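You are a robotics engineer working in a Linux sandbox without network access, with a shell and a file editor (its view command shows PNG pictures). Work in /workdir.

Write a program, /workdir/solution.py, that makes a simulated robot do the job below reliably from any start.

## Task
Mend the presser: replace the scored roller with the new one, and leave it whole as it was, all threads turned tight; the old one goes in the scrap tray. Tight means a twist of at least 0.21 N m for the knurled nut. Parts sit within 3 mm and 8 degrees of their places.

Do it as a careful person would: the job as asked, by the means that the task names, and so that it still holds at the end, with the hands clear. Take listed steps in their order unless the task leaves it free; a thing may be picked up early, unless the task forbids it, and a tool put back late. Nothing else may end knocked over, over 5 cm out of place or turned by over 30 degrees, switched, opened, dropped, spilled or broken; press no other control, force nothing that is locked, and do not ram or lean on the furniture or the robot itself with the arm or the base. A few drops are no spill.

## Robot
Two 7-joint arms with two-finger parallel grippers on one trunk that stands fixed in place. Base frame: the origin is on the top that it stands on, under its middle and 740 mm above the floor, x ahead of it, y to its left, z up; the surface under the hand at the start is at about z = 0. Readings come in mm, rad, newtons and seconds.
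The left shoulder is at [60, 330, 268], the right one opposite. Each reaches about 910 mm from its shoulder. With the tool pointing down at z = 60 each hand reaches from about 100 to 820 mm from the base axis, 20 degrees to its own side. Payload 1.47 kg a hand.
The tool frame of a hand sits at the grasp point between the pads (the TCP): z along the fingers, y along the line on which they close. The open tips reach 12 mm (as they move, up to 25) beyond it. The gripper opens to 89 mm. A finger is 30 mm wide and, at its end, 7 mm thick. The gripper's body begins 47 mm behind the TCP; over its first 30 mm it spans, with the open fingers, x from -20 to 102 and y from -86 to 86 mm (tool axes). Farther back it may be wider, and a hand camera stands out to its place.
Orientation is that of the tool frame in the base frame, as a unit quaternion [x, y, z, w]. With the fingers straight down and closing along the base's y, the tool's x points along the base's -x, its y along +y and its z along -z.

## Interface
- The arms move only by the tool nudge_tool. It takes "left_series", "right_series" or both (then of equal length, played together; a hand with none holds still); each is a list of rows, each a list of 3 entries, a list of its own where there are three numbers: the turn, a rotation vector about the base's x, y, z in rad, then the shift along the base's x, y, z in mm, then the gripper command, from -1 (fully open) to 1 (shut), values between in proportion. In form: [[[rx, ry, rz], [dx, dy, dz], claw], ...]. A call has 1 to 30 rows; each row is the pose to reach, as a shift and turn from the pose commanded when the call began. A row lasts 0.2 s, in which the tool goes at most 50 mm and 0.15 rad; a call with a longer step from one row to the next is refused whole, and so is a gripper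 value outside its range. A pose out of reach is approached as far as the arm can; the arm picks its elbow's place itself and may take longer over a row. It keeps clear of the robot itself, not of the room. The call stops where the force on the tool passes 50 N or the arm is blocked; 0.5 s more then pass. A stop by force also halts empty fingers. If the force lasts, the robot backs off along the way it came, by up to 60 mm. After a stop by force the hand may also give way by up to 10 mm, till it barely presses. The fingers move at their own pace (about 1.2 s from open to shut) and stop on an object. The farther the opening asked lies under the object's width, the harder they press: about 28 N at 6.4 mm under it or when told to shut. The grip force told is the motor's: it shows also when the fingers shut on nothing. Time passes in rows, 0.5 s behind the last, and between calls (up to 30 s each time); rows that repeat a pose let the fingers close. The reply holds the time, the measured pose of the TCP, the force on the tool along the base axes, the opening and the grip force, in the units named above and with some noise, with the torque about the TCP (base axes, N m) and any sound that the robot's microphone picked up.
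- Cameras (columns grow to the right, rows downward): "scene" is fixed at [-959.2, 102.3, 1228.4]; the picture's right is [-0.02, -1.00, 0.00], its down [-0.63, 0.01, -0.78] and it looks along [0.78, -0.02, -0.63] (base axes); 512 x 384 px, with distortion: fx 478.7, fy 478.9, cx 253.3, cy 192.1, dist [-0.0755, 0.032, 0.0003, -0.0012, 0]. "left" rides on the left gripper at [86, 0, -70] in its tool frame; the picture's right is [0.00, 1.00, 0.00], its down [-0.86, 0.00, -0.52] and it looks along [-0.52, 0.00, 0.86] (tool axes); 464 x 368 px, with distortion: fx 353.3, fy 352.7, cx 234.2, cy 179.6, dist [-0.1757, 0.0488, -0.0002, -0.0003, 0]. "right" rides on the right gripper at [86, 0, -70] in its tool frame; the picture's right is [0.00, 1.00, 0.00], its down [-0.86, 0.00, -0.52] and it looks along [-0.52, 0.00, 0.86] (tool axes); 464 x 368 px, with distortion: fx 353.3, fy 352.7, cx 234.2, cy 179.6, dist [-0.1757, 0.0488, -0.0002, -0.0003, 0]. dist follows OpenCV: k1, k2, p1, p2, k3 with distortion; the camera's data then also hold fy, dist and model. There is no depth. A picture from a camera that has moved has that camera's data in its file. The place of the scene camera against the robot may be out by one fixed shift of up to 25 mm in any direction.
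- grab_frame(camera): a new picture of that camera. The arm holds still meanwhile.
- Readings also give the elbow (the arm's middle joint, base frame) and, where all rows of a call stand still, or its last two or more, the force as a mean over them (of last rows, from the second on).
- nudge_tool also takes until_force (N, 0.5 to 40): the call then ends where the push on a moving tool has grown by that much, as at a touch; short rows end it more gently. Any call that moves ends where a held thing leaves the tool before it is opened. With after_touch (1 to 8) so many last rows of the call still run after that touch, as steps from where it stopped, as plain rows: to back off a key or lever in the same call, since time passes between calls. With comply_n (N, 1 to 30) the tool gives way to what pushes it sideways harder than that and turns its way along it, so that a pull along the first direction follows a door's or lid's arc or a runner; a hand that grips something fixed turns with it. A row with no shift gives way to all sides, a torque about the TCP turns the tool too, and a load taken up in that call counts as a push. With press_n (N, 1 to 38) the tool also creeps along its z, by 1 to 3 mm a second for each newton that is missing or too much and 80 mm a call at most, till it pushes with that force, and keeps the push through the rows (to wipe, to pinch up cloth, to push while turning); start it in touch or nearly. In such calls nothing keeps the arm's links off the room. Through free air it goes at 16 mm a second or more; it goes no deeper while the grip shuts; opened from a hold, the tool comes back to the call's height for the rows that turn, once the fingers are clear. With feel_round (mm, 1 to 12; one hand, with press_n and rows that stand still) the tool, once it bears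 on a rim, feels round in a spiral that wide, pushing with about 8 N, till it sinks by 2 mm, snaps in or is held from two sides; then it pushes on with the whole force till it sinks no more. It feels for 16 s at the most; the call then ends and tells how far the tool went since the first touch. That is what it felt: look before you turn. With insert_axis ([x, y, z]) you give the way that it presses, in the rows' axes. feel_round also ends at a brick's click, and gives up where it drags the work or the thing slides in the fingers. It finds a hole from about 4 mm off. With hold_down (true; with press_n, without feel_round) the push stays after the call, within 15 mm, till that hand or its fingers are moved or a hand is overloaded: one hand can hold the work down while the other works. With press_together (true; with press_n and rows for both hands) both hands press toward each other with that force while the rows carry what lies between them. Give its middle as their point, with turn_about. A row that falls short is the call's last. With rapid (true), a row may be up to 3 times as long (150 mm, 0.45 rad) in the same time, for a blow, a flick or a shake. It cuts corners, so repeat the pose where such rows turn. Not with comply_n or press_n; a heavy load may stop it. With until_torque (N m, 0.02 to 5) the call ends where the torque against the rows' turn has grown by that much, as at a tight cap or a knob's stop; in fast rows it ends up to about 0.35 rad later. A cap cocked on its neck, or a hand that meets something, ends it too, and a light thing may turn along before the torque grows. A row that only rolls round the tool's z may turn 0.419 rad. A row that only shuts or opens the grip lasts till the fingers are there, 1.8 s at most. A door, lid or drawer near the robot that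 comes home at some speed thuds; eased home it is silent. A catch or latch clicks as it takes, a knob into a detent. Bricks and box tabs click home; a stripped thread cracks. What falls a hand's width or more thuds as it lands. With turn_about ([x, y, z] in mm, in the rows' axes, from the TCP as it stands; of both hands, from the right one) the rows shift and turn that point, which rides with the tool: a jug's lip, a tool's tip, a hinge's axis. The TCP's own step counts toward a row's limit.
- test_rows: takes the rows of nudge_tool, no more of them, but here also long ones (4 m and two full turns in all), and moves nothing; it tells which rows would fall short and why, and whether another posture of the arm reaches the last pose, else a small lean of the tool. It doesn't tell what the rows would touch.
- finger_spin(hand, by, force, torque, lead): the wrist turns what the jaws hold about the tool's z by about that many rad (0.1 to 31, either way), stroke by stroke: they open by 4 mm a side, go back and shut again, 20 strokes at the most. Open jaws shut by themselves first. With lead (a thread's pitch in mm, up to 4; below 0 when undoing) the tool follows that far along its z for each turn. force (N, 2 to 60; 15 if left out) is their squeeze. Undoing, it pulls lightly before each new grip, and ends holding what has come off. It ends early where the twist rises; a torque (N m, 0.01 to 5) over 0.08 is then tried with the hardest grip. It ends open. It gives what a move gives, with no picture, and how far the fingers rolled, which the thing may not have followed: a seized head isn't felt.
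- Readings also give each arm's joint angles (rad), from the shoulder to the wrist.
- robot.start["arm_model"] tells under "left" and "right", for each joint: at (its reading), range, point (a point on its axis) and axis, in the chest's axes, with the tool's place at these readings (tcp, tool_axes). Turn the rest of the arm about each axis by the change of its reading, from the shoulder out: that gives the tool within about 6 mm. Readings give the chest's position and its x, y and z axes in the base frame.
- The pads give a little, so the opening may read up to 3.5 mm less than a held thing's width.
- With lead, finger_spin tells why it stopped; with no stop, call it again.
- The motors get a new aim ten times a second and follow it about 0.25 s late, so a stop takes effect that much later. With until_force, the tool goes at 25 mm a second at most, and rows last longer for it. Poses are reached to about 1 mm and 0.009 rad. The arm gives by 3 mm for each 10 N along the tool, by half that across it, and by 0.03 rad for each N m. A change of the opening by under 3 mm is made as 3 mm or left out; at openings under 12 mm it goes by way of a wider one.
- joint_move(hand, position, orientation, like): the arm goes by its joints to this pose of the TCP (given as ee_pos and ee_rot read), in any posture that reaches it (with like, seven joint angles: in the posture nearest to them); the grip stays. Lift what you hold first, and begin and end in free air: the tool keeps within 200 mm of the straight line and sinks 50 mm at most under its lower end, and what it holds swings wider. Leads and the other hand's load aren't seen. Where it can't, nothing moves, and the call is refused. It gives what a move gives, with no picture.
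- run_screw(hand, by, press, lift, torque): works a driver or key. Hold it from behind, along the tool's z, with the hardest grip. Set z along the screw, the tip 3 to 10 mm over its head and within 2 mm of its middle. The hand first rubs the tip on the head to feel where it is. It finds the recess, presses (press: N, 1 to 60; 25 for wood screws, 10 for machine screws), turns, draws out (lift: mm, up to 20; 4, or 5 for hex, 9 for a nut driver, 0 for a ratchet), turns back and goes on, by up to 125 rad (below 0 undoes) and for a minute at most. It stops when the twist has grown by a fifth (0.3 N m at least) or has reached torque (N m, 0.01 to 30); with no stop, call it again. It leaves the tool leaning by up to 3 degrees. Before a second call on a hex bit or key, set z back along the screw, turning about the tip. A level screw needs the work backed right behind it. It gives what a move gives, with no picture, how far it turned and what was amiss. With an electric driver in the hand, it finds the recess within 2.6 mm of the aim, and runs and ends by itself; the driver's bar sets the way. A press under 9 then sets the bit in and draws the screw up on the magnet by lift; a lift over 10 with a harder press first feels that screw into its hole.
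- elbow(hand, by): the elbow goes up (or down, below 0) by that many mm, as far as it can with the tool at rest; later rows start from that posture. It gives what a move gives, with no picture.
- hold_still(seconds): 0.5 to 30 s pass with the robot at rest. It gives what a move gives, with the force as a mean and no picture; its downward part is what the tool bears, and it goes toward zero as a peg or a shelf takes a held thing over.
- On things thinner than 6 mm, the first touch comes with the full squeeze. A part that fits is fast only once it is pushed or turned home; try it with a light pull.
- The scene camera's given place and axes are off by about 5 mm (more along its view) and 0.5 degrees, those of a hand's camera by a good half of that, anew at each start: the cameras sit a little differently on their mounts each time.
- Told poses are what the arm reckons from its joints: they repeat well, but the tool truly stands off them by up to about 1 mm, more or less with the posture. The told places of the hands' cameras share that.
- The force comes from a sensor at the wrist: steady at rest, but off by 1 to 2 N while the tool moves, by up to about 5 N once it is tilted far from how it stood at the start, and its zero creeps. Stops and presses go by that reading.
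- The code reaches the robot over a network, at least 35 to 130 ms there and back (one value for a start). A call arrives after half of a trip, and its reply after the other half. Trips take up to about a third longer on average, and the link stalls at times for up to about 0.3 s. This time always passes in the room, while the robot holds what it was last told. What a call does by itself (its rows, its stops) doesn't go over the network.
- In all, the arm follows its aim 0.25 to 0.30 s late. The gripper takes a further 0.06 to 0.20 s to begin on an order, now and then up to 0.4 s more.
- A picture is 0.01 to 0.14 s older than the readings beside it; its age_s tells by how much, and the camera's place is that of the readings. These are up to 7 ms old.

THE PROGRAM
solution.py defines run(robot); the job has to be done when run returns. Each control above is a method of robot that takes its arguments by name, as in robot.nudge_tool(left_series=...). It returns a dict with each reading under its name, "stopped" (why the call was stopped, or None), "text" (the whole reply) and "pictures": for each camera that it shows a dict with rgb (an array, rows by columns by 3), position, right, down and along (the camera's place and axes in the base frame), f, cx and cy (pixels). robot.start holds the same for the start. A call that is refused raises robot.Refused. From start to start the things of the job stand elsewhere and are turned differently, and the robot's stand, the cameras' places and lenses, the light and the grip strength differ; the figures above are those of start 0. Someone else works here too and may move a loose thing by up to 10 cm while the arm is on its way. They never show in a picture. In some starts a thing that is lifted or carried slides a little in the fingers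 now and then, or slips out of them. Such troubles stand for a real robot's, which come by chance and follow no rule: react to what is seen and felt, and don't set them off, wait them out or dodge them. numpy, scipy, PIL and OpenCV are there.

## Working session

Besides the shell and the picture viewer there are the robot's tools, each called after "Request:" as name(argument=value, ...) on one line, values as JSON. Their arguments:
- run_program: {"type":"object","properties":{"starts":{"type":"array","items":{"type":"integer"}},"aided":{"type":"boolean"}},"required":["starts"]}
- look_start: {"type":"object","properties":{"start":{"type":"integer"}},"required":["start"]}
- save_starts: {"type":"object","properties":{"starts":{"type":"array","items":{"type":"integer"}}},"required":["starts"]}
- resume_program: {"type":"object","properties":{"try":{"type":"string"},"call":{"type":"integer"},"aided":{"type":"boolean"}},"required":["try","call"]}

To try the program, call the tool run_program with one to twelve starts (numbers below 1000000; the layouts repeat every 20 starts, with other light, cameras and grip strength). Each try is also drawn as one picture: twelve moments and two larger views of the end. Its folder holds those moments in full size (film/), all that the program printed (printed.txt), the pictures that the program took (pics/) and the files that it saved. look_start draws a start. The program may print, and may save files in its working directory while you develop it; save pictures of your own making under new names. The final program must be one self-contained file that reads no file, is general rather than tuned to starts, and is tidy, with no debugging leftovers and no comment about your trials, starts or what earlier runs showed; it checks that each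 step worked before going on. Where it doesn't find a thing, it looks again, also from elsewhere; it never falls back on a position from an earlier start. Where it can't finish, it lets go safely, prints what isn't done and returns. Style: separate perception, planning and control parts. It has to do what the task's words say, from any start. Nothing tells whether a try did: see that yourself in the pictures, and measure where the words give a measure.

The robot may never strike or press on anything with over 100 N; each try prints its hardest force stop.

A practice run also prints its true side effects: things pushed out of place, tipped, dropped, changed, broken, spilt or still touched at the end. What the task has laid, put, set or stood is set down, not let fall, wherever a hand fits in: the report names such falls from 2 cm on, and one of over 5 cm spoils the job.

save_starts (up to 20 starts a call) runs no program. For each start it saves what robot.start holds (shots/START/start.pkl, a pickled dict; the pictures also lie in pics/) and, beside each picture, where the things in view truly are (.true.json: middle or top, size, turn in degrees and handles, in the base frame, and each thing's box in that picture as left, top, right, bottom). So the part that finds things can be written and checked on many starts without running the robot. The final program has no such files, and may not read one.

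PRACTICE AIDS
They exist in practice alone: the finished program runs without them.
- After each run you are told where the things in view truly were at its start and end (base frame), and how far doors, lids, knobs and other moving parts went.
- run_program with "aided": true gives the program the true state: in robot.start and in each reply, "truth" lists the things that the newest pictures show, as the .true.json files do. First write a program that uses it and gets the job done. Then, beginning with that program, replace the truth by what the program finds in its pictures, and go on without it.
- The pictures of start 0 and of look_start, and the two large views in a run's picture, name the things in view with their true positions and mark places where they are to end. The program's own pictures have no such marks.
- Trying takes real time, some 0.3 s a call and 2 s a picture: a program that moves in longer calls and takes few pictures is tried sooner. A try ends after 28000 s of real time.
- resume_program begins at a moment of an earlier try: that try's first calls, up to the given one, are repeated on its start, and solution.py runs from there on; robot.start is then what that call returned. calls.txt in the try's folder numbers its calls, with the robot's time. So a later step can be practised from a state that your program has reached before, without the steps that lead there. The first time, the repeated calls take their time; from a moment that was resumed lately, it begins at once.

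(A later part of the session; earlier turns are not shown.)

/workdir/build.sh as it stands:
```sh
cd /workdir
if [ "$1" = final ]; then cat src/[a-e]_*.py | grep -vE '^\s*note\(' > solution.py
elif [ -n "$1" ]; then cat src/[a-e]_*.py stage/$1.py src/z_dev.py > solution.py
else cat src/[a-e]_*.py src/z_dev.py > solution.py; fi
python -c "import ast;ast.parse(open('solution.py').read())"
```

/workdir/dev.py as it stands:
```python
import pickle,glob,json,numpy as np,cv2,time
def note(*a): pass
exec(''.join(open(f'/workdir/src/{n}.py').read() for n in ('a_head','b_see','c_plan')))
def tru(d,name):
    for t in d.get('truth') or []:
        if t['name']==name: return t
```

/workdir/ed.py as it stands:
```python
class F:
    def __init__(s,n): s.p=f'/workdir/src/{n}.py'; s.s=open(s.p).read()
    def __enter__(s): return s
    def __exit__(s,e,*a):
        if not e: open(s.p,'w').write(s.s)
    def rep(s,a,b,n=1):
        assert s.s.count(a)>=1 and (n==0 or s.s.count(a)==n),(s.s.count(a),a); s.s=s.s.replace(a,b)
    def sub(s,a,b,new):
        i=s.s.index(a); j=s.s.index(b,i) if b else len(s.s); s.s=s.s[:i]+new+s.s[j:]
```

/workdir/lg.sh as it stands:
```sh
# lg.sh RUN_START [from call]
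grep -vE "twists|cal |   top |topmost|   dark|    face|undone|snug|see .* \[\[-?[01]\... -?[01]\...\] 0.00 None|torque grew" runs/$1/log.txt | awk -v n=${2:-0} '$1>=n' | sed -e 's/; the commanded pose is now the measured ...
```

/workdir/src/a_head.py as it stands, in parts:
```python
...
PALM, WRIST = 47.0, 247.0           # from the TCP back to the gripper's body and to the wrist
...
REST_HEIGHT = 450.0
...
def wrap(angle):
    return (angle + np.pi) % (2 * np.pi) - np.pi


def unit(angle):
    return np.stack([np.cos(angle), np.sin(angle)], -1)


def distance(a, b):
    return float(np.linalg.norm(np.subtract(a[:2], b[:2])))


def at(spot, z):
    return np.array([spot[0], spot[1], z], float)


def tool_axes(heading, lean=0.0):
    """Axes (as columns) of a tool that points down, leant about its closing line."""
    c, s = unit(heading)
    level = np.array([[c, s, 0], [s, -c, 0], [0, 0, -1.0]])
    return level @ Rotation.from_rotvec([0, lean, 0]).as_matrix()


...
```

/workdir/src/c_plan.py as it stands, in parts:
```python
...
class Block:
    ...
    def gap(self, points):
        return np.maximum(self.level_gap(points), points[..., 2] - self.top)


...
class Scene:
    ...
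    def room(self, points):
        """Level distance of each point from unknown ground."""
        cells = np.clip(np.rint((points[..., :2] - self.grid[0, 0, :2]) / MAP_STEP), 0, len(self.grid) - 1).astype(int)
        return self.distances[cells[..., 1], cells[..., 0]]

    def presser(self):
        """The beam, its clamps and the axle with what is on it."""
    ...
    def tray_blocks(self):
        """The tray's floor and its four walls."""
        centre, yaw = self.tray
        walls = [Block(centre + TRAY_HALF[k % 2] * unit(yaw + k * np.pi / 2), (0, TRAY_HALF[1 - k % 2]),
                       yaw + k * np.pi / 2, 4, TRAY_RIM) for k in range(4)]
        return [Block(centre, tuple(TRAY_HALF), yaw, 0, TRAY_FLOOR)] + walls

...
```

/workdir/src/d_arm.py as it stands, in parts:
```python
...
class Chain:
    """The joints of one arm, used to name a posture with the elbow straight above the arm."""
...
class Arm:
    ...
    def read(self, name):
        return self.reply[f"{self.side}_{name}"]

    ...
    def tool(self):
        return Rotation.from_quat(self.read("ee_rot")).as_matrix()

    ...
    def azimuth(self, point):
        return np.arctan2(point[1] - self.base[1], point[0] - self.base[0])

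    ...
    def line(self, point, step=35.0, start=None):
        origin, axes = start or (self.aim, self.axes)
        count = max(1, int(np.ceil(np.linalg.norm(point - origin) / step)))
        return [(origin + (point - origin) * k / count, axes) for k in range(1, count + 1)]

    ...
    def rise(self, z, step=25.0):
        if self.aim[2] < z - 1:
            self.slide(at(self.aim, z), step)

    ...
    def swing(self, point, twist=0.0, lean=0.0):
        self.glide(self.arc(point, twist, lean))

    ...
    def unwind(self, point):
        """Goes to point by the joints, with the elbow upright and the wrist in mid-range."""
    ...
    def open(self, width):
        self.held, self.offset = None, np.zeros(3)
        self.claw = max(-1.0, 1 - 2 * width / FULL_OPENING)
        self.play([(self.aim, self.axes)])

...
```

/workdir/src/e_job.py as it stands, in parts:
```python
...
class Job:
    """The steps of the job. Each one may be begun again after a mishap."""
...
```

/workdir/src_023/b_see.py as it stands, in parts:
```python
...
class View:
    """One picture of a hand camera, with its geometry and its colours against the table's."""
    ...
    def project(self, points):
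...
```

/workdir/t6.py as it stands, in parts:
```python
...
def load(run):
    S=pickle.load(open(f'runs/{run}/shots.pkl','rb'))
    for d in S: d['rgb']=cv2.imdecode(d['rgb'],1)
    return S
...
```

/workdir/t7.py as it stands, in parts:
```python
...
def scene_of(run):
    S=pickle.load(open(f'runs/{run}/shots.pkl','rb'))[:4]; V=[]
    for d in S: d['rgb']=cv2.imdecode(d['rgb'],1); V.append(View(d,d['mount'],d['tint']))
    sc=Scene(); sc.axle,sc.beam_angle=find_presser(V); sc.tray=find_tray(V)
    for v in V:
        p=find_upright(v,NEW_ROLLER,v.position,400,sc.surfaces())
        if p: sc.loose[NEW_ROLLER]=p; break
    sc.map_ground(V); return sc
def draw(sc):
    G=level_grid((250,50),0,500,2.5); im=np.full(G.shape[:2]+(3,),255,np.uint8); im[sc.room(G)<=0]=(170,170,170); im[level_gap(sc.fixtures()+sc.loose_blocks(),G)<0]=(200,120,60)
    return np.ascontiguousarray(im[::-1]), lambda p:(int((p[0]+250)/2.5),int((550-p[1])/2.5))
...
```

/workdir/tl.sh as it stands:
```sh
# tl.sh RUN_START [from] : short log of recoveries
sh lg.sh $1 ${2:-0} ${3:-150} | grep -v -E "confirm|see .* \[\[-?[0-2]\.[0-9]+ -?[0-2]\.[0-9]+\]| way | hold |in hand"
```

```bash
cd /workdir && sh tl.sh 024_start73 97 200 | grep -v "now roller" | head -60; echo; sh tl.sh 024_start66 97 | head -40
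```

```text
97 103s STEP round 0
101 112s stance new roller right -0.79 0.00 0.00 -37.58 [152.48 35.59] 16
120 138s LAY [134.76 47.42] 1.74 1.25 178.54
122 144s   > right stopped in row 22 (right hand): the arm was blocked (forearm on something outside) [the right forearm leant on something, up to 31 N] [137.90 44.10 166.40] 56.80 
122 144s TROUBLE the right arm stopped: stopped in row 22 (right hand): the arm was blocked (forearm on something outside)
125 149s park new roller [189.49 90.82] 1.05 1.04 12.63
127 151s   > right stopped in row 4 (right hand): the arm was blocked (forearm on something outside) [the right forearm leant on something, up to 43 N] [159.50 62.50 123.80] 56.80 
128 152s   > right None [the right forearm leant on something, up to 5 N] [159.10 62.00 235.00] 56.80 
129 152s park new roller [169.49 30.82] 1.05 1.04 14.15
131 154s   > right stopped in row 3 (right hand): the arm was blocked (forearm on something outside) [the right forearm leant on something, up to 15 N] [168.80 31.80 166.50] 56.80 
132 155s   > right None [the right forearm leant on something, up to 8 N] [168.60 31.50 235.70] 56.80 
133 155s park new roller [229.49 30.82] 1.05 1.04 14.37
135 156s   > right None [the right forearm leant on something, up to 32 N] [230.30 31.00 165.20] 56.80 
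136 157s   > right stopped in row 1 (right hand): the arm was blocked (forearm on something outside) [the right forearm leant on something, up to 53 N] [233.20 29.30 158.10] 56.80 
138 159s park new roller [249.49 90.82] 0.00 1.04 15.95
140 160s   > right stopped in row 5 (right hand): the arm was blocked [the right forearm leant on something, up to 53 N] [239.90 41.50 176.10] 56.80 
142 165s   > right stopped in row 18 (right hand): the arm was blocked (forearm on something outside) [the right forearm leant on something, up to 54 N] [242.70 39.80 168.80] 56.80 
142 165s TROUBLE the right arm stopped: stopped in row 18 (right hand): the arm was blocked (forearm on something outside)
142 165s STEP round 1
147 171s search new roller 0.36 [[207.43 43.86] 0.00 -0.77]
153 181s search new roller 0.37 [[105.10 329.85] 0.00 1.54]
157 187s search new roller 0.44 [[341.98 160.69] 0.00 2.32]
163 199s search new roller 0.39 [[106.65 276.19] 0.00 1.33]
167 205s search new roller 0.48 [[36.97 294.20] 0.00 -0.81]
171 211s closer new roller 0.28 [[-99.24 197.40] 0.00 0.00]
175 216s search new roller 0.36 [[-3.81 125.17] 0.00 -1.55]
179 223s search new roller 0.67 [[85.43 278.59] 0.00 -3.13]
183 230s closer new roller 0.28 [[-71.00 218.73] 0.00 -0.03]
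187 237s search new roller 0.36 [[374.46 -229.28] 0.00 -1.58]
191 243s search new roller 0.33 [[281.63 190.86] 0.00 1.93]
197 254s search new roller 0.40 [[566.39 123.44] 0.00 0.69]
201 262s search new roller 0.46 [[102.70 370.08] 0.00 2.92]
208 277s closer new roller 0.37 [[169.92 387.46] 0.00 2.60]
208 277s TROUBLE the new roller was not found
211 284s park new roller [209.49 110.82] 0.00 0.77 14.67
216 294s down new roller True 0.35
220 299s stance new roller right 0.00 0.00 0.00 -35.32 [209.45 110.79] 16
225 304s see new roller None
231 309s search new roller 0.94 [[189.30 53.51] 0.00 -1.96]
234 317s stance new roller left -0.83 -0.30 0.00 -80.10 [189.30 53.51] 16
250 342s   grasp new roller 56.80
252 343s park new roller [169.49 90.82] -1.05 1.15 20.28
257 352s down new roller True 1.98
264 365s stance new roller right -0.26 0.00 0.00 -38.12 [169.30 90.83] 16
282 392s LAY [203.10 16.33] 1.26 1.25 140.02
288 408s STEP round 2
293 414s search new roller 0.94 [[203.62 14.54] 0.00 -0.90]
296 420s stance new roller left 0.25 -0.30 0.00 -81.50 [203.62 14.54] 16
312 445s   grasp new roller 57.20
314 446s park new roller [229.49 90.82] 2.09 1.15 19.54
319 457s down new roller True 2.05
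326 461s stance new roller left -0.79 0.00 0.00 -33.24 [229.48 90.83] 16
331 470s see new roller [[-3.62 -8.31] 0.00 None]
344 488s LAY [231.85 29.20] -1.68 1.00 -156.72
349 499s STEP round 3
354 505s search new roller 0.86 [[284.01 50.12] 0.00 0.40]
355 505s stance new roller left -1.84 0.00 0.00 -26.54 [284.01 50.12] 16
371 530s   grasp new roller 55.60
373 531s park new roller [249.49 10.82] 0.52 0.00 54.27
378 541s down new roller True -0.10

97 103s STEP round 0
101 112s stance new roller left 2.62 0.00 0.00 -20.24 [110.97 -130.73] 16
107 122s see new roller [[-6.80 -1.78] 0.00 None]
111 130s     now roller [180.00 -162.00 35.00] tilt 0 was [103.00 -132.00 35.00]
111 130s see new roller [[76.07 -29.55] 0.00 None]
114 133s stance new roller left 2.09 0.00 0.00 -25.05 [180.24 -162.06] 16
139 156s park new roller [348.41 -210.67] 0.52 0.00 30.92
144 165s down new roller True 0.30
147 169s STEP round 1
148 169s stance new roller left 0.26 0.00 0.00 -34.04 [348.47 -210.72] 16
153 174s     now roller [349.00 -211.00 35.00] tilt 0 was [180.00 -162.00 35.00]
166 192s LAY [95.45 -141.92] -1.91 1.00 -195.08
171 205s STEP round 2
172 206s   > left None [left hand out of reach, approached as far as the arm can: row 1 (row 1: the arm would meet the other arm; short by 19.0 mm and
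178 213s     now roller [158.00 -125.00 26.00] tilt 101 was [349.00 -211.00 35.00]
178 213s search new roller 0.92 [[153.92 -117.41] 0.00 -0.93]
179 213s stance new roller left 1.99 0.00 50 33.74 [153.92 -117.41] 16
195 240s   grasp new roller 74.90
197 242s park new roller [348.41 -230.67] 0.00 0.00 107.97
202 254s down new roller True 0.10
210 264s     now roller [347.00 -232.00 25.00] tilt 101 was [158.00 -125.00 26.00]
210 264s search new roller 0.93 [[357.07 -227.97] 0.00 -2.65]
211 264s stance new roller left -1.57 -0.30 0.00 -50.35 [357.07 -227.97] 16
227 290s   grasp new roller 56.00
233 291s park new roller [388.41 -230.67] -2.09 -0.30 71.65
238 304s down new roller True 0.10
248 321s     now roller [378.00 -230.00 25.00] tilt 101 was [347.00 -232.00 25.00]
248 321s     now leaflet [608.00 -410.00 133.00] tilt 0 was [574.00 40.00 133.00]
248 321s search new roller 0.92 [[389.22 -231.99] 0.00 3.12]
263 326s stance new roller left 1.02 0.17 0.00 -9.07 [389.22 -231.99] 16
269 338s     now leaflet [574.00 40.00 133.00] tilt 0 was [608.00 -410.00 133.00]
273 346s     now leaflet [608.00 -410.00 133.00] tilt 0 was [574.00 40.00 133.00]
273 346s     now leaflet [574.00 40.00 133.00] tilt 0 was [608.00 -410.00 133.00]
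277 350s     now leaflet [608.00 -410.00 133.00] tilt 0 was [574.00 40.00 133.00]
277 350s     now leaflet [574.00 40.00 133.00] tilt 0 was [608.00 -410.00 133.00]
280 355s   grasp new roller 56.00
282 356s park new roller [368.41 -230.67] 1.05 0.17 69.02
287 366s down new roller True 0.20
297 383s     now roller [357.00 -231.00 25.00] tilt 101 was [378.00 -230.00 25.00]
297 383s search new roller 0.91 [[368.68 -232.51] 0.00 3.11]
```

```bash
cd /workdir && cat > stage/elbow.py <<'E'

def run(robot):
    job = Job(robot)
    for arm in job.arms:
        arm.rise(REST_HEIGHT); arm.unwind(arm.rest_point)
    print(np.round(robot.start['arm_model']['left']['range'], 2).tolist(), np.round(job.arms[0].chain.points).tolist())
    arm = job.arms[0]
    def show(tag):
        e = np.array(arm.read('elbow')); w = arm.tcp - WRIST * arm.tool[:, 2]; u = unit(arm.azimuth(w) + np.pi / 2)
        print(tag, 'lean %.2f' % arm.lean, 'elbow', e.round(), 'side %.0f' % ((e[:2] - arm.base) @ u), 'wrist', w.round(), np.round(arm.read('joint angles'), 2), 't %.0f' % arm.reply['clock'])
    for twist, lift in ((1.57, 0), (1.57, 1), (-1.57, 1), (2.09, 1)):
        spot = at((400, 380), 150)
        arm.unwind(at(spot, 335)); arm.swing(spot, twist, -0.3); show('twist %.2f' % twist)
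        for lean in (0.2, 0.7, 1.15):
            arm.swing(spot, twist, lean); show('  ')
            if lift or lean > 1:
                arm.reply = robot.elbow(hand='left', by=150); show('    up')
                if lean > 1: print([l for l in arm.reply['text'].split('\n') if 'elbow' in l][:2])
        arm.rise(335)
E
sh build.sh elbow
```

```text
(no output)
```

Request:
run_program(starts=[60], aided=true)

```text
start 60: the program ran to its end; ended at 76 s after 38 calls; force stops 0; side effects: none; picture: runs/025_start60/film.png
truly, at the start (base frame, mm): roller middle [239.0, -132.0, 35.0], turned 88.0 degrees; retaining washer middle [259.0, 81.0, 131.0], turned -135.0 degrees; knurled nut middle [259.0, 81.0, 144.0], turned -135.0 degrees; scored roller middle [259.0, 81.0, 91.0], turned -135.0 degrees; scrap top [363.0, 221.0, 4.0], turned -151.0 degrees; scrap tray middle [363.0, 221.0, 20.0], turned -151.0 degrees
truly, at the end (base frame, mm): roller middle [239.0, -132.0, 35.0], turned 88.0 degrees; retaining washer middle [259.0, 81.0, 131.0], turned -135.0 degrees; knurled nut middle [259.0, 81.0, 144.0], turned -135.0 degrees; scored roller middle [259.0, 81.0, 91.0], turned -135.0 degrees; scrap top [363.0, 221.0, 4.0], turned -151.0 degrees; scrap tray middle [363.0, 221.0, 20.0], turned -151.0 degrees; leaflet middle [688.0, 175.0, 133.0], turned -137.0 degrees
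    up lean 0.20 elbow [ 24. 295. 561.] side -35 wrist [407. 331. 392.] [-0.4  -0.32  0.36  2.6  -0.11  0.87  1.73] t 32
   lean 0.70 elbow [ 72. 298. 564.] side -27 wrist [423. 222. 339.] [-0.47 -0.15  0.69  2.49 -0.62  1.12  2.3 ] t 34
    up lean 0.70 elbow [ 72. 299. 564.] side -26 wrist [424. 223. 339.] [-0.47 -0.15  0.69  2.49 -0.62  1.13  2.3 ] t 35
   lean 1.15 elbow [176. 330. 542.] side 49 wrist [432. 157. 250.] [-0.33  0.26  0.78  2.33 -0.97  1.65  2.72] t 37
    up lean 1.15 elbow [162. 301. 546.] side 17 wrist [432. 157. 250.] [ 0.13  0.19  0.31  2.34 -0.91  1.56  2.66] t 38
['left_elbow: [162.0, 301.0, 545.9]', 'right_elbow: [-109.1, -264.1, 504.1]']
twist -1.57 lean -0.30 elbow [ 31. 336. 564.] side 4 wrist [411. 307. 386.] [ 0.08 -0.28 -0.06  2.57 -0.39  0.94 -1.15] t 48
   lean 0.20 elbow [ 15. 356. 561.] side 38 wrist [392. 428. 393.] [ 0.14 -0.33 -0.39  2.6   0.1   0.87 -1.72] t 49
    up lean 0.20 elbow [ 15. 356. 561.] side 38 wrist [393. 428. 393.] [ 0.14 -0.33 -0.39  2.6   0.1   0.87 -1.72] t 50
   lean 0.70 elbow [ 61. 366. 564.] side 30 wrist [377. 538. 339.] [ 0.22 -0.16 -0.74  2.49  0.61  1.12 -2.3 ] t 52
    up lean 0.70 elbow [ 61. 366. 564.] side 30 wrist [378. 538. 339.] [ 0.22 -0.16 -0.74  2.49  0.61  1.12 -2.3 ] t 52
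   lean 1.15 elbow [174. 360. 542.] side -53 wrist [365. 603. 251.] [ 0.08  0.26 -0.83  2.33  0.98  1.66 -2.73] t 55
    up lean 1.15 elbow [150. 385. 546.] side -19 wrist [366. 602. 250.] [-0.38  0.19 -0.35  2.35  0.91  1.57 -2.67] t 56
['left_elbow: [150.0, 384.8, 546.1]', 'right_elbow: [-109.1, -264.1, 504.1]']
twist 2.09 lean -0.30 elbow [  4. 298. 559.] side -11 wrist [355. 438. 386.] [-0.42 -0.39  0.14  2.7   0.48  0.78  1.61] t 66
   lean 0.20 elbow [ 46. 294. 563.] side -36 wrist [430. 341. 392.] [-0.54 -0.26  0.47  2.51 -0.06  0.97  2.19] t 68
    up lean 0.20 elbow [ 46. 294. 563.] side -36 wrist [430. 341. 392.] [-0.53 -0.26  0.47  2.51 -0.06  0.97  2.19] t 69
   lean 0.70 elbow [139. 336. 555.] side 19 wrist [498. 255. 339.] [-0.49  0.11  0.66  2.23 -0.51  1.43  2.65] t 70
    up lean 0.70 elbow [139. 336. 555.] side 19 wrist [498. 255. 339.] [-0.49  0.11  0.66  2.23 -0.51  1.43  2.65] t 71
   lean 1.15 elbow [241. 350. 503.] side 66 wrist [541. 203. 250.] [-0.28  0.51  0.63  1.95 -0.73  1.92  2.89] t 72
    up lean 1.15 elbow [235. 329. 509.] side 44 wrist [540. 203. 250.] [-0.13  0.46  0.45  1.96 -0.68  1.87  2.84] t 74
['left_elbow: [235.0, 329.1, 509.1]', 'right_elbow: [-109.1, -264.1, 504.1]']
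```

```bash
cd /workdir && cat > solution.py <<'E'
import numpy as np, cv2
def run(robot):
    s = robot.start
    for side in ('left', 'right'): print(side, s.get(side + '_elbow'), s.get(side + '_joint angles'), s.get(side + '_ee_pos'))
    p = robot.grab_frame(camera='scene')['pictures']['scene']
    cv2.imwrite('scene_big.png', cv2.resize(np.asarray(p['rgb'])[..., ::-1], None, fx=2, fy=2, interpolation=cv2.INTER_CUBIC))
E
python - <<'E'
import pickle,numpy as np,glob
s=pickle.load(open(sorted(glob.glob('/workdir/shots/*/start.pkl'))[0],'rb'))
m=s['arm_model']['right']; print(np.round(m['range'],2).tolist()); print(np.round(m['point']).tolist(), m['at'], np.round(m['tcp']))
for d in pickle.load(open('/workdir/runs/024_start60/shots.pkl','rb')):
    if 120<d['n']<260: print(d['n'],d['side'],np.round(d['pos']),np.round(d['q'],2))
E
```

```text
[[-3.05, 3.05], [-2.02, 2.06], [-3.05, 3.05], [-0.05, 3.16], [-3.05, 3.05], [-1.66, 3.11], [-3.05, 3.05]]
[[60.0, -330.0, 0.0], [60.0, -330.0, 0.0], [19.0, -364.0, 288.0], [60.0, -333.0, 298.0], [322.0, -133.0, 420.0], [322.0, -133.0, 420.0], [382.0, -87.0, 323.0]] [0.68696, -0.18343, -0.03403, 1.62246, -0.00541, 1.70135, -2.48832] [382. -86. 173.]
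126 left [ 260. -118.  420.] [-1.41  0.4   2.67  2.05 -0.29  0.92  0.21]
132 left [ 280. -114.  234.] [-1.11 -0.14  2.17  1.92  0.13  1.14 -1.75]
136 left [ 280. -114.  118.] [-1.22 -0.34  2.28  2.09  0.33  0.86 -1.89]
140 left [ 280. -114.   76.] [-1.29 -0.42  2.37  2.11  0.42  0.77 -1.95]
158 left [ 239. -119.  420.] [ 0.13 -0.6   0.78  2.04  0.63  1.06 -0.44]
166 right [ 239. -121.  178.] [ 1.24 -0.62 -0.14  2.74 -0.42  1.12 -1.15]
170 right [ 240. -121.  118.] [ 1.21 -0.48 -0.16  2.83 -0.48  0.89 -1.09]
174 right [ 240. -121.   76.] [ 1.17 -0.34 -0.16  2.88 -0.55  0.72 -1.01]
236 right [ 259. -160.  420.] [ 0.77 -1.14 -0.02  2.48 -0.05  1.27  0.05]
242 right [ 258. -159.  178.] [ 1.26 -0.67 -0.29  2.74 -0.49  1.21 -0.99]
246 right [ 257. -159.  118.] [ 1.24 -0.54 -0.33  2.85 -0.56  0.98 -0.94]
250 right [ 258. -159.   76.] [ 1.21 -0.39 -0.35  2.89 -0.61  0.79 -0.88]
```

Request:
resume_program(try="runs/024_start60", call=181, aided=true)

```text
start 60: the program ran to its end; ended at 227 s after 1 calls; force stops 0; side effects: br roller is still touched; picture: runs/026_start60/film.png
truly, at the start (base frame, mm): roller middle [239.0, -132.0, 35.0], turned 88.0 degrees; retaining washer middle [259.0, 81.0, 131.0], turned -135.0 degrees; knurled nut middle [259.0, 81.0, 144.0], turned -135.0 degrees; scored roller middle [259.0, 81.0, 91.0], turned -135.0 degrees; scrap top [363.0, 221.0, 4.0], turned -151.0 degrees; scrap tray middle [363.0, 221.0, 20.0], turned -151.0 degrees
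truly, at the end (base frame, mm): roller middle [153.0, -16.0, 63.0], turned 123.0 degrees; retaining washer middle [259.0, 81.0, 131.0], turned -135.0 degrees; knurled nut middle [259.0, 81.0, 144.0], turned -135.0 degrees; scored roller middle [259.0, 81.0, 91.0], turned -135.0 degrees; scrap top [363.0, 221.0, 4.0], turned -151.0 degrees; scrap tray middle [363.0, 221.0, 20.0], turned -151.0 degrees
left [-110.0, 265.1, 503.9] [-0.367, -0.833, -0.003, 2.046, -0.007, 1.929, 0.012] [235.0, 399.5, 450.1]
right [243.9, -414.0, 486.1] [2.468, -0.67, -1.927, 2.756, 0.913, 0.625, -2.651] [157.7, -21.1, 52.9]
```

View /workdir/runs/026_start60/scene_big.png

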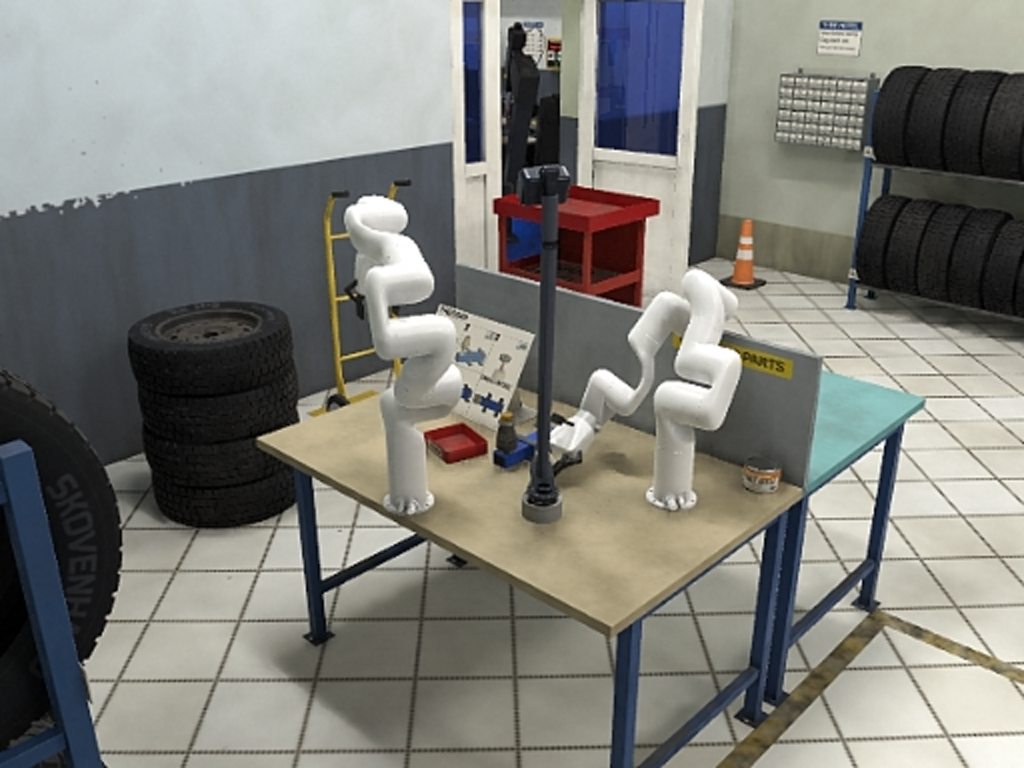

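```bash
cd /workdir && cat > t10.py <<'E'
exec(open('dev.py').read()); exec(open('src/d_arm.py').read())
start=pickle.load(open(sorted(glob.glob('/workdir/shots/*/start.pkl'))[0],'rb'))
C={s:Chain(start,s) for s in ('left','right')}
def frames(c,q):
    turn,shift=np.eye(3),np.zeros(3); P=[];A=[]
    for axis,point,angle in zip(c.axes,c.points,q-c.readings):
        P.append(turn@point+shift); A.append(turn@axis)
        j=Rotation.from_rotvec(axis*angle).as_matrix(); shift,turn=shift+turn@(point-j@point),turn@j
    return np.array(P),np.array(A),turn@c.tcp+shift,turn@c.tool
def follow(c,q,poses,W=np.ones(7),pull=0):
    for p,ax in poses:
        for _ in range(2):
            P,A,t,T=frames(c,q); J=np.vstack([np.cross(A,t-P).T/300,A.T])*W
            e=np.r_[(p-t)/300,Rotation.from_matrix(ax@T.T).as_rotvec()]
            q=q+W*(J.T@np.linalg.solve(J@J.T+1e-4*np.eye(6),e))
    return q
def arc(base,p0,R0,p1,R1,n=20):
    def par(p,R):
        a=np.arctan2(*(p[:2]-base)[::-1]); return [np.linalg.norm(p[:2]-base),a,p[2],wrap(np.arctan2(R[0,1],-R[1,1])-a),np.arcsin(R[2,0])]
    return [(at(base+r*unit(a),z),tool_axes(a+t,l)) for r,a,z,t,l in np.linspace(par(p0,R0),par(p1,R1),n+1)[1:]]
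if __name__=='__main__':
    np.set_printoptions(precision=2,suppress=True,linewidth=160)
    c=C['right']; q=np.array([2.468,-0.67,-1.927,2.756,0.913,0.625,-2.651]); P,A,t,T=frames(c,q)
    corner=P[5]-A[4]*342.5*np.sign(A[4]@(P[5]-P[3])); 
    for n,p in (('elbow',P[3]),('corner',corner),('j6',P[5]),('tcp',t)): print(n,p,(p[0]-p[1])/2**.5)
    print(A[3],A[4],A[5])
    q0=np.array([1.17,-0.34,-0.16,2.88,-0.55,0.72,-1.01]); _,_,t0,T0=frames(c,q0); print(follow(c,q0,arc(c.points[0,:2],t0,T0,t,T)))
    S=pickle.load(open('runs/024_start73/shots.pkl','rb'))
    for a,b in list(zip(S,S[1:]))[:19]:
        if a['side']==b['side']:
            c=C[a['side']]; R=lambda d:Rotation.from_quat(d['rot']).as_matrix()
            p=follow(c,np.array(a['q']),arc(c.points[0,:2],a['pos'],R(a),b['pos'],R(b))); print(a['n'],a['side'][0],np.array(b['q']),p-b['q'],(frames(c,p)[0][3]-frames(c,np.array(b['q']))[0][3]).round())
E
python t10.py
```

```text
elbow [ 244.02 -413.91  486.24] 465.2267564711974
corner [ 315.48 -384.82  493.56] 495.1877550873926
j6 [ 264.23 -189.46  216.94] 320.8046307612899
tcp [157.61 -21.09  52.72] 126.35580323033504
[-0.36  0.73  0.58] [-0.15  0.57 -0.81] [0.51 0.74 0.43]
[ 2.53 -0.59 -1.97  2.74  1.01  0.7  -2.71]
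8 l [ 0.27 -1.18  0.18  2.46  0.36  1.35 -0.36] [-0. -0.  0. -0.  0.  0. -0.] [-0. -0. -0.]
18 r [ 0.41 -1.23  0.21  2.46  0.46  1.41 -0.47] [ 0.  0.  0. -0. -0. -0.  0.] [ 0. -1.  0.]
22 r [ 0.51  0.31  0.67  1.51 -0.19  1.39  0.48] [-0.31  0.15  0.44 -0.01 -0.22  0.05  0.14] [ 41. -15. -14.]
53 r [ 0.5   0.35  0.65  1.71 -0.23  1.17  0.51] [-0.01 -0.    0.01  0.   -0.   -0.   -0.  ] [ 0. -0.  0.]
56 r [ 0.27  0.44  0.95  1.7  -0.38  1.19 -1.15] [ 0.02 -0.01 -0.02 -0.    0.01 -0.   -0.01] [-2.  2.  1.]
59 r [ 0.28  0.47  0.93  1.75 -0.41  1.12 -1.12] [-0.    0.    0.   -0.   -0.    0.01  0.  ] [ 1.  0. -1.]
62 r [ 0.52  0.37  0.62  1.76 -0.24  1.09  0.51] [-0.01  0.    0.02 -0.   -0.01  0.    0.01] [ 1. -0. -1.]
65 r [ 0.75  0.33  0.35  1.76 -0.13  1.07  2.18] [-0.01  0.    0.01  0.   -0.01 -0.    0.01] [ 1. -1.  0.]
68 r [ 0.75  0.3   0.36  1.71 -0.11  1.15  2.17] [-0. -0.  0.  0. -0. -0.  0.] [-0. -0.  0.]
78 l [ 0.21 -0.53  0.33  2.54  0.18  1.11 -0.17] [-0. -0.  0. -0.  0.  0. -0.] [-0. -1. -0.]
81 l [-0.24 -0.67  0.71  2.52  0.45  1.2   1.69] [ 0.01  0.   -0.01  0.   -0.01 -0.    0.01] [1. 2. 1.]
84 l [-0.24 -0.64  0.76  2.58  0.48  1.1   1.7 ] [-0. -0.  0. -0.  0.  0. -0.] [-0. -0. -0.]
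87 l [ 0.18 -0.49  0.38  2.6   0.2   1.01 -0.17] [-0. -0.  0. -0.  0.  0. -0.] [-0. -0. -0.]
90 l [ 0.56 -0.46  0.02  2.61  0.01  0.99 -2.11] [ 0.01  0.   -0.01 -0.   -0.01  0.    0.01] [1. 1. 0.]
93 l [ 0.56 -0.5   0.02  2.54  0.01  1.09 -2.1 ] [-0.  0. -0. -0.  0. -0. -0.] [ 0. -0.  0.]
106 r [ 0.81 -0.19  0.51  2.52  0.13  0.79  0.68] [ 0.01 -0.   -0.01  0.    0.   -0.    0.  ] [ 0. -0.  0.]
```

```bash
cd /workdir && sh lg.sh 024_start60 255 250 | grep -v -E "confirm|see .* \[\[-?[0-2]\.[0-9]+ -?[0-2]\.[0-9]+\]|TROUBLE" | sed 's/(the readings are from after the stop)//; s/stopped in row/row/; s/the force on the tool passed its limit at//; s/the arm was blocked (forearm on something outside)//' | tail -32; echo;  sh lg.sh 024_start62 350 250 | grep -v -E "confirm|see .* \[\[-?[0-2]\.[0-9]+ -?[0-2]\.[0-9]+\]|TROUBLE|leaflet" | sed 's/(the readings are from after the stop)//; s/stopped in row/row/; s/the force on the tool passed its limit at//' | tail -22; python - <<'E'
exec(open('/workdir/t7.py').read().split("if __name__")[0])
T=[]
for r in ('024_start60','024_start62','024_start73','024_start66'):
    im,P=draw(scene_of(r)); cv2.line(im,P((300,-500)),P((800,0)),(0,0,255),1); T.append(im)
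cv2.imwrite('pics/m.png',np.hstack(T))
E
```

```text
294 311s   > right row 4 (right hand): the arm was blocked [the right forearm leant on something, up to 49 N] [188.60 -51.80 224.40] 56.10 
295 312s   > right None [the right forearm leant on something, up to 14 N] [188.20 -51.70 235.00] 56.10 
297 312s park new roller [258.79 -139.40] -1.05 -0.30 53.50
298 312s way new roller [188.60 -51.80 235.00] [258.79 -139.40] [235 217 209 198 187 177 142 117 109 100 93 86 72 71 70 69 68 66 65 63 61 59 57 55 54]
299 313s   > right row 2 (right hand):  [the right forearm leant on something, up to 50 N] [189.40 -52.90 231.30] 56.10 
300 314s   > right None [the right forearm leant on something, up to 18 N] [188.70 -52.80 235.10] 56.10 
301 314s park new roller [298.79 -179.40] 1.57 -0.30 56.15
302 314s way new roller [189.40 -52.90 235.00] [298.79 -179.40] [235 213 189 166 147 130 116 81 67 64 60 56]
303 317s   > right None [the right forearm leant on something, up to 18 N] [299.00 -178.80 58.40] 56.10 
306 322s down new roller True -0.10
314 332s     now roller [293.00 -171.00 25.00] tilt 101 was [249.00 -153.00 26.00]
314 332s search new roller 0.95 [[299.98 -176.83] 0.00 2.16]
315 332s stance new roller right 1.59 -0.30 0.00 -74.73 [299.98 -176.83] 16
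331 358s   grasp new roller 56.10
333 359s park new roller [158.79 -19.40] 1.05 1.15 20.30
334 359s way new roller [299.98 -176.83 47.00] [158.79 -19.40] [71 72 72 72 72 77 112 147 167 189 214 214 214]
335 362s   ! width 56.10 -> 19.10 new roller [213.10 -56.10 178.20]
335 362s   > right row 10 (right hand): the held thing left the tool [] [213.10 -56.10 178.20] 19.10 
344 375s     now roller [483.00 -230.00 26.00] tilt 101 was [293.00 -171.00 25.00]
344 375s search new roller 0.83 [[476.33 -236.13] 0.00 0.83]
348 381s     now leaflet [678.00 -339.00 133.00] tilt 0 was [688.00 175.00 133.00]
348 381s closer new roller 0.92 [[478.17 -235.86] 0.00 0.82]
349 381s stance new roller right 0.60 -0.30 0.00 -19.81 [478.17 -235.86] 16
351 388s   > right row 11 (right hand):  54 N  [] [476.30 -233.70 333.80] 79.90 
354 393s stance new roller right 0.60 -0.30 0.00 -19.81 [478.17 -235.86] 16
356 395s   > right row 5 (right hand):  64 N  [] [477.00 -232.60 333.10] 79.90 
359 400s stance new roller right 0.60 -0.30 0.00 -19.81 [478.17 -235.86] 16
361 402s   > right row 5 (right hand):  75 N  [] [478.00 -230.70 330.90] 79.90 
364 408s stance new roller right 0.60 -0.30 0.00 -19.81 [478.17 -235.86] 16
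366 410s   > right row 5 (right hand):  90 N  [] [477.80 -229.60 329.80] 79.90 
369 415s stance new roller right 0.60 -0.30 0.00 -19.81 [478.17 -235.86] 16
371 417s   > right row 5 (right hand):  84 N  [] [478.40 -228.50 332.80] 79.90 

350 517s park new roller [368.24 -210.44] -0.52 -0.30 94.50
351 517s way new roller [413.08 -231.90 47.00] [368.24 -210.44] [281 281 281 256 256]
352 520s   ! width 56.10 -> 21.80 new roller [412.80 -231.90 223.70]
352 520s   > right row 6 (right hand): the held thing left the tool [] [412.80 -231.90 223.70] 21.80 
361 532s     now roller [458.00 -262.00 26.00] tilt 101 was [420.00 -228.00 26.00]
361 532s search new roller 0.89 [[460.56 -273.10] 0.00 1.63]
362 532s stance new roller right 1.49 -0.30 0.00 -35.63 [460.56 -273.10] 16
369 547s   touched [459.00 -267.20 163.70] [460.56 -273.10 31.00]
376 556s search new roller 0.84 [[460.48 -271.68] 0.00 1.63]
377 556s stance new roller right 1.49 -0.45 0.00 3.42 [460.48 -271.68] 16
390 578s see new roller None
397 587s search new roller 0.83 [[460.23 -272.32] 0.00 1.63]
398 587s stance new roller right 1.49 -0.17 15 29.43 [460.23 -272.32] 16
400 594s   > right row 16 (right hand):  50 N  [] [463.50 -270.30 330.10] 72.10 
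403 599s stance new roller right 1.49 -0.17 15 29.43 [460.23 -272.32] 16
405 602s   > right row 4 (right hand):  50 N  [] [460.10 -269.20 324.60] 68.00 
408 608s stance new roller right 1.49 -0.17 15 29.43 [460.23 -272.32] 16
410 610s   > right row 5 (right hand):  66 N  [] [461.50 -261.70 306.50] 68.00 
413 615s stance new roller right 1.49 -0.17 15 29.43 [460.23 -272.32] 16
415 618s   > right row 5 (right hand):  62 N  [] [460.40 -259.80 301.50] 68.00 
418 623s stance new roller right 1.49 -0.17 15 29.43 [460.23 -272.32] 16
420 626s   > right row 4 (right hand):  50 N  [] [459.20 -265.70 315.80] 68.00 
```

View /workdir/pics/m.png

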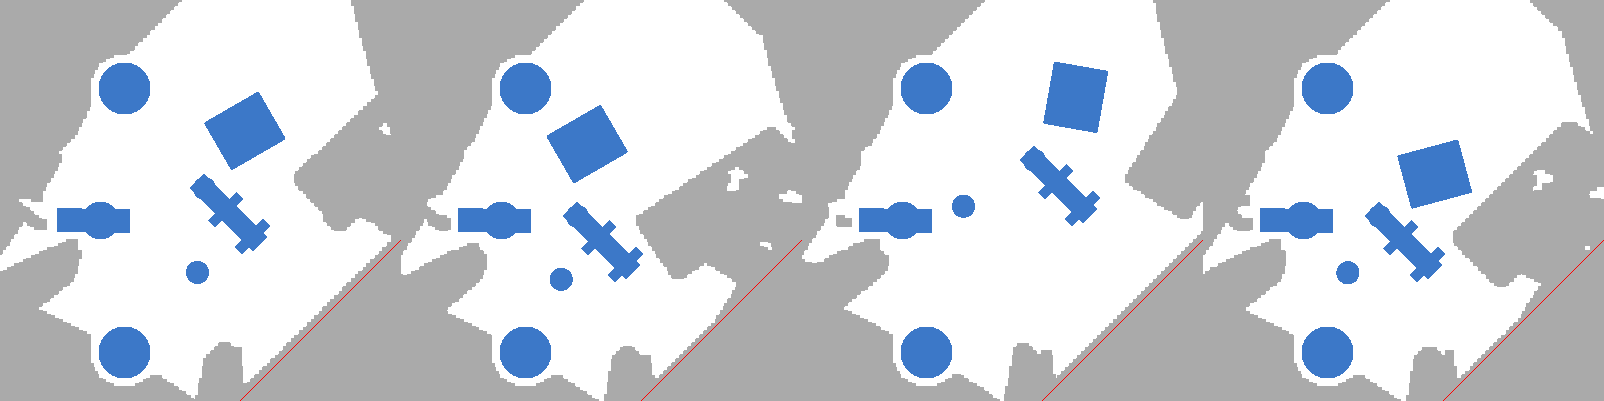

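```bash
cd /workdir && python - <<'E'
from ed import F
with F('d_arm') as f:
    f.sub("class Chain:","class Arm:",'''class Chain:
    """The joints of one arm, used to name a posture and to foresee where the forearm will be."""

    def __init__(self, start, side):
        model, chest = start["arm_model"][side], np.array(start["chest position"])
        self.readings, self.axes, self.limits = np.array(model["at"]), np.array(model["axis"]), np.array(model["range"]).T
        self.points, self.tcp = np.array(model["point"]) + chest, np.array(model["tcp"]) + chest
        self.tool = np.array(model["tool_axes"]).T

    def forward(self, angles):
        """A point on each joint's axis, those axes, the TCP and the tool's axes."""
        turn, shift, joints = np.eye(3), np.zeros(3), []
        turns = Rotation.from_rotvec(self.axes * (angles - self.readings)[:, None]).as_matrix()
        for axis, point, joint in zip(self.axes, self.points, turns):
            joints.append((turn @ point + shift, turn @ axis))
            shift, turn = shift + turn @ (point - joint @ point), turn @ joint
        return *np.swapaxes(joints, 0, 1), turn @ self.tcp + shift, turn @ self.tool

    def error(self, angles, point, axes):
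        tcp, tool = self.forward(angles)[2:]
        return np.r_[(point - tcp) / 300, Rotation.from_matrix(axes @ tool.T).as_rotvec()]

    def upright_posture(self, point, azimuth):
        """Joint angles for a tool that points down, with the elbow straight above the arm."""
        fit = least_squares(lambda free: self.error(np.insert(free, 2, 0), point, tool_axes(azimuth)),
                            [self.axes[0, 2] * azimuth, -0.3, 2, 0, 1.3, 0])
        return np.insert(fit.x, 2, 0)

    def follow(self, angles, poses):
        """The joint angles at each of the poses, for an arm that turns its joints as little as it can."""
        for pose in poses:
            free = np.ones(len(angles), bool)
            for _ in range(2):
                points, axes, tcp, _ = self.forward(angles)
                rates = np.vstack([np.cross(axes, tcp - points).T / 300, axes.T]) * free
                wanted = angles + rates.T @ np.linalg.solve(rates @ rates.T + 1e-3 * np.eye(6), self.error(angles, *pose))
                angles = np.clip(wanted, *self.limits)
                free = angles == wanted
            yield angles

    def forearm(self, angles):
        """Middles of the balls that enclose the forearm, in the order of FOREARM_BALLS."""
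        points, axes = self.forward(angles)[:2]
        back = axes[4] * np.sign(axes[4] @ (points[3] - points[5]))
        return points[5] + FOREARM_BALLS @ [back, axes[3], axes[5]]


def way_passed(poses, point, axes):
    """The way through the poses in fine steps, as far as the one that lies nearest to a measured pose."""
    way = [(p0 + (p1 - p0) * k, Rotation.from_rotvec(Rotation.from_matrix(a1 @ a0.T).as_rotvec() * k).as_matrix() @ a0)
           for (p0, a0), (p1, a1) in zip(poses, poses[1:]) for k in np.linspace(0, 1, 21)]
    return way[:1 + np.argmin([np.sum((p - point) ** 2) + 2000 * np.sum((a - axes) ** 2) for p, a in way])]


''')
with F('c_plan') as f:
    f.rep('''LEANS = (''','''FOREARM_RADIUS = 48.0
FOREARM_BALLS = np.array([(back, side * by_elbow, side * by_wrist) for side in (-1, 1) for back, by_elbow, by_wrist in (
    (0, 0, 45), (70, 0, 45), (140, 0, 0), (210, 25, 0), (275, 60, 0), (340, 70, 0))])   # from the wrist, and along joint axes
LEANS = (''')
E
cat > t11.py <<'E'
exec(open('t7.py').read().split("if __name__")[0]); exec(open('src/d_arm.py').read())
import re
start=pickle.load(open(sorted(glob.glob('/workdir/shots/*/start.pkl'))[0],'rb')); C={s:Chain(start,s) for s in ('left','right')}
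def gaps(sc,B):
    tops=np.where(FOREARM_BALLS[:,0]>150,405,280)
    u=np.hypot(sc.room(B),np.maximum(0,B[...,2]-tops)); f=np.min([b.gap(B) for b in sc.presser()+sc.tray_blocks()],axis=0)
    return np.minimum(u,f)-FOREARM_RADIUS
def arc(base,p0,R0,p1,t1,l1,n=12):
    a=np.arctan2(*(p0[:2]-base)[::-1]); o=[np.linalg.norm(p0[:2]-base),a,p0[2],wrap(np.arctan2(R0[0,1],-R0[1,1])-a),np.arcsin(R0[2,0])]
    e=[distance(p1,base),np.arctan2(*(np.array(p1[:2])-base)[::-1]),p1[2],t1,l1]
    return [(at(base+r*unit(a),z),tool_axes(a+t,l)) for r,a,z,t,l in np.linspace(o,e,n+1)[1:]]
np.set_printoptions(precision=0,suppress=True,linewidth=200)
if sys.argv[1]=='ev':
  for run,n,p,t,l,what in (('024_start60',174,(158,-21,53),1.05,1.15,'hit'),('024_start62',263,(290,-215,113),.38,1.0,'hit nut'),('024_start73',114,(138,44,166),1.7,1.1,'hit'),
        ('024_start62',148,(408,190,52),-1.57,1.15,'ok'),('024_start73',248,(169,91,52),-1.05,1.15,'ok'),('024_start73',310,(229,91,52),2.09,1.15,'ok'),('024_start73',276,(203,16,60),1.26,1.25,'ok'),('023_start62',222,(448,-230,52),1.05,1.15,'ok'),('023_start62',657,(428,170,52),-1.57,1.15,'ok')):
    sc=scene_of(run); d=[d for d in pickle.load(open(f'runs/{run}/shots.pkl','rb')) if d['n']<=n][-1]; c=C[d['side']]; t0=time.time()
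    Q=list(c.follow(np.array(d['q']),arc(c.points[0,:2],d['pos'],Rotation.from_quat(d['rot']).as_matrix(),p,t,l))); g=gaps(sc,np.array([c.forearm(q) for q in Q]))
    print(run,d['side'],what,g[-1],np.round(Q[-1],2).tolist(),'%.0f ms'%(1000*(time.time()-t0)))
else:
  for run in sorted(glob.glob('runs/019_*')+glob.glob('runs/018_*')):
    sc=scene_of(run[5:]); S=pickle.load(open(run+'/shots.pkl','rb')); G=[gaps(sc,C[d['side']].forearm(np.array(d['q']))) for d in S]; k=np.argmin([g.min() for g in G]); d=S[k]
    print(run[5:],d['n'],d['side'],d['fn'],d['pos'],'min %.0f ball %d'%(G[k].min(),G[k].argmin()),C[d['side']].forearm(np.array(d['q']))[G[k].argmin()],sum(g.min()<10 for g in G))
E
python t11.py ev; python t11.py all
```

```text
024_start60 right hit [ 53.  22.  33. -48. -24.  28. 108.  73.  33.  -7.  45.  97.] [2.57, -0.55, -2.01, 2.73, 1.05, 0.74, -2.75] 8 ms
024_start62 left hit nut [ 79.  22.  -5.  -8. -30. -48.  60.  35.  -5.   7.  -8. -19.] [-0.61, -1.2, 1.91, 2.08, 2.39, 0.23, -1.12] 8 ms
024_start73 right hit [138. 164. 173.  73.  40.  62. 151. 198. 173. 108. 125. 148.] [2.96, -0.55, -1.99, 2.19, 0.46, 1.31, -2.27] 7 ms
024_start62 left ok [122. 139. 178. 144. 110. 110. 152. 182. 178. 184. 210. 234.] [0.53, 0.66, -0.71, 2.18, 1.18, 1.69, -2.92] 8 ms
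024_start73 left ok [ 26.  95. 159. 197. 219. 234.  84.  97. 159. 177. 175. 198.] [0.76, 0.18, -0.41, 2.83, 1.26, 1.26, -3.01] 8 ms
024_start73 left ok [ 42.  -2.  -1. -12. -48. -48.  72.  36.  -1. -20. -48. -48.] [-0.43, -1.68, 1.79, 2.14, 0.65, 1.62, 1.73] 8 ms
024_start73 right ok [ 89.  77. 114.  72.  60.  96. 105. 160. 114. 119. 156. 182.] [0.65, 0.44, -0.06, 2.4, 1.22, 1.37, -2.85] 8 ms
023_start62 left ok [ 57.  58.  96. 107. 141. 161.  58. 103.  96.  59.  28.  47.] [1.09, 0.94, 0.22, 1.48, -1.59, 1.22, 2.33] 8 ms
023_start62 right ok [117. 104.  87.  91.  91.  56.  36.  54.  87.  93.  71.  24.] [1.92, 1.59, -1.29, 1.21, 0.28, 1.27, 1.74] 8 ms
018_start40 18 right overviews [ 190. -110.  420.] min 21 ball 11 [-240. -361.  474.] 0
018_start41 356 right close_in [248.  91.  36.] min -2 ball 0 [273.   7. 283.] 2
018_start42 317 right close_in [329.  71.  36.] min -37 ball 0 [330. -18. 282.] 2
018_start44 18 right overviews [ 190. -110.  420.] min 21 ball 11 [-241. -359.  474.] 0
018_start45 18 right overviews [ 190. -110.  420.] min 21 ball 11 [-240. -360.  474.] 0
018_start46 271 right close_in [ 388. -209.   26.] min -15 ball 0 [ 334. -279.  273.] 2
018_start47 295 left park [288. 250. 235.] min -48 ball 3 [169. 565. 391.] 4
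018_start48 18 right overviews [ 190. -110.  420.] min 21 ball 11 [-240. -360.  474.] 0
018_start49 18 right overviews [ 191. -110.  420.] min 22 ball 11 [-240. -360.  475.] 0
018_start50 18 right overviews [ 190. -110.  420.] min 21 ball 11 [-240. -360.  474.] 0
018_start51 18 right overviews [ 190. -110.  420.] min 22 ball 11 [-240. -361.  475.] 0
018_start53 18 right overviews [ 191. -110.  420.] min 21 ball 11 [-240. -361.  474.] 0
019_start47 342 left close_in [264. 284. 174.] min -48 ball 10 [231. 593. 327.] 6
019_start49 18 right overviews [ 190. -110.  420.] min 21 ball 11 [-240. -359.  474.] 0
019_start50 423 right close_in [ 429. -209.   36.] min -8 ball 0 [ 370. -276.  282.] 1
019_start52 58 left sight_axle [180. 191. 185.] min -40 ball 5 [-238.  249.  413.] 3
019_start54 18 right overviews [ 190. -110.  420.] min 20 ball 11 [-241. -359.  473.] 0
019_start55 405 left overviews [201. 560. 420.] min 15 ball 11 [-246.  362.  468.] 0
019_start56 285 right close_in [ 428. -229.   26.] min -23 ball 0 [ 364. -290.  273.] 2
019_start57 18 right overviews [ 190. -110.  420.] min 21 ball 11 [-240. -360.  474.] 0
019_start58 315 right close_in [367.  51.  36.] min -4 ball 0 [363. -36. 283.] 1
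019_start59 80 left sight_axle [179. 141. 215.] min -48 ball 4 [-169.  165.  395.] 2
019_start61 366 left close_in [ 76. 165.  88.] min -48 ball 3 [-116.  251.  404.] 3
019_start63 265 left close_in [  39. -101.   88.] min 7 ball 0 [-33. -49. 334.] 1
```

```bash
cd /workdir && ls runs/026_start60/pics | head; cat > t12.py <<'E'
exec(open('dev.py').read()); exec(open('src/d_arm.py').read())
start=pickle.load(open(sorted(glob.glob('/workdir/shots/*/start.pkl'))[0],'rb')); C={s:Chain(start,s) for s in ('left','right')}
f=sorted(glob.glob('runs/026_start60/pics/*scene.json'))[-1]; J=json.load(open(f)); J['rgb']=cv2.imread(f.replace('.json','.png'))[...,::-1]
v=View(J,np.zeros(6)); k=5; im=cv2.resize(J['rgb'][...,::-1],None,fx=k,fy=k,interpolation=cv2.INTER_CUBIC).copy()
for s,q in (('right',[2.468,-0.67,-1.927,2.756,0.913,0.625,-2.651]),('left',[-0.367,-0.833,-0.003,2.046,-0.007,1.929,0.012])):
    q=np.array(q)
    for i,b in enumerate(C[s].forearm(q)):
        r=48*J['f']/((b-v.position)@v.axes[2])*k; cv2.circle(im,tuple(((v.project(b)+.5)*k).astype(int)),int(r),(0,0,255) if i<6 else (255,0,0),1)
    P=C[s].forward(q)[0]
    for b in (at(P[0],0),at(P[0],268),P[3],P[5]): cv2.circle(im,tuple(((v.project(b)+.5)*k).astype(int)),4,(0,160,0),-1)
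for z in (0,400): cv2.line(im,*[tuple(((v.project(np.array([x,x-800.,z]))+.5)*k).astype(int)) for x in (200,700)],(0,255,255),1)
cv2.imwrite('pics/m.png',im[400:1400,750:2200])
E
python t12.py
```

```text
210_scene.json
210_scene.png
```

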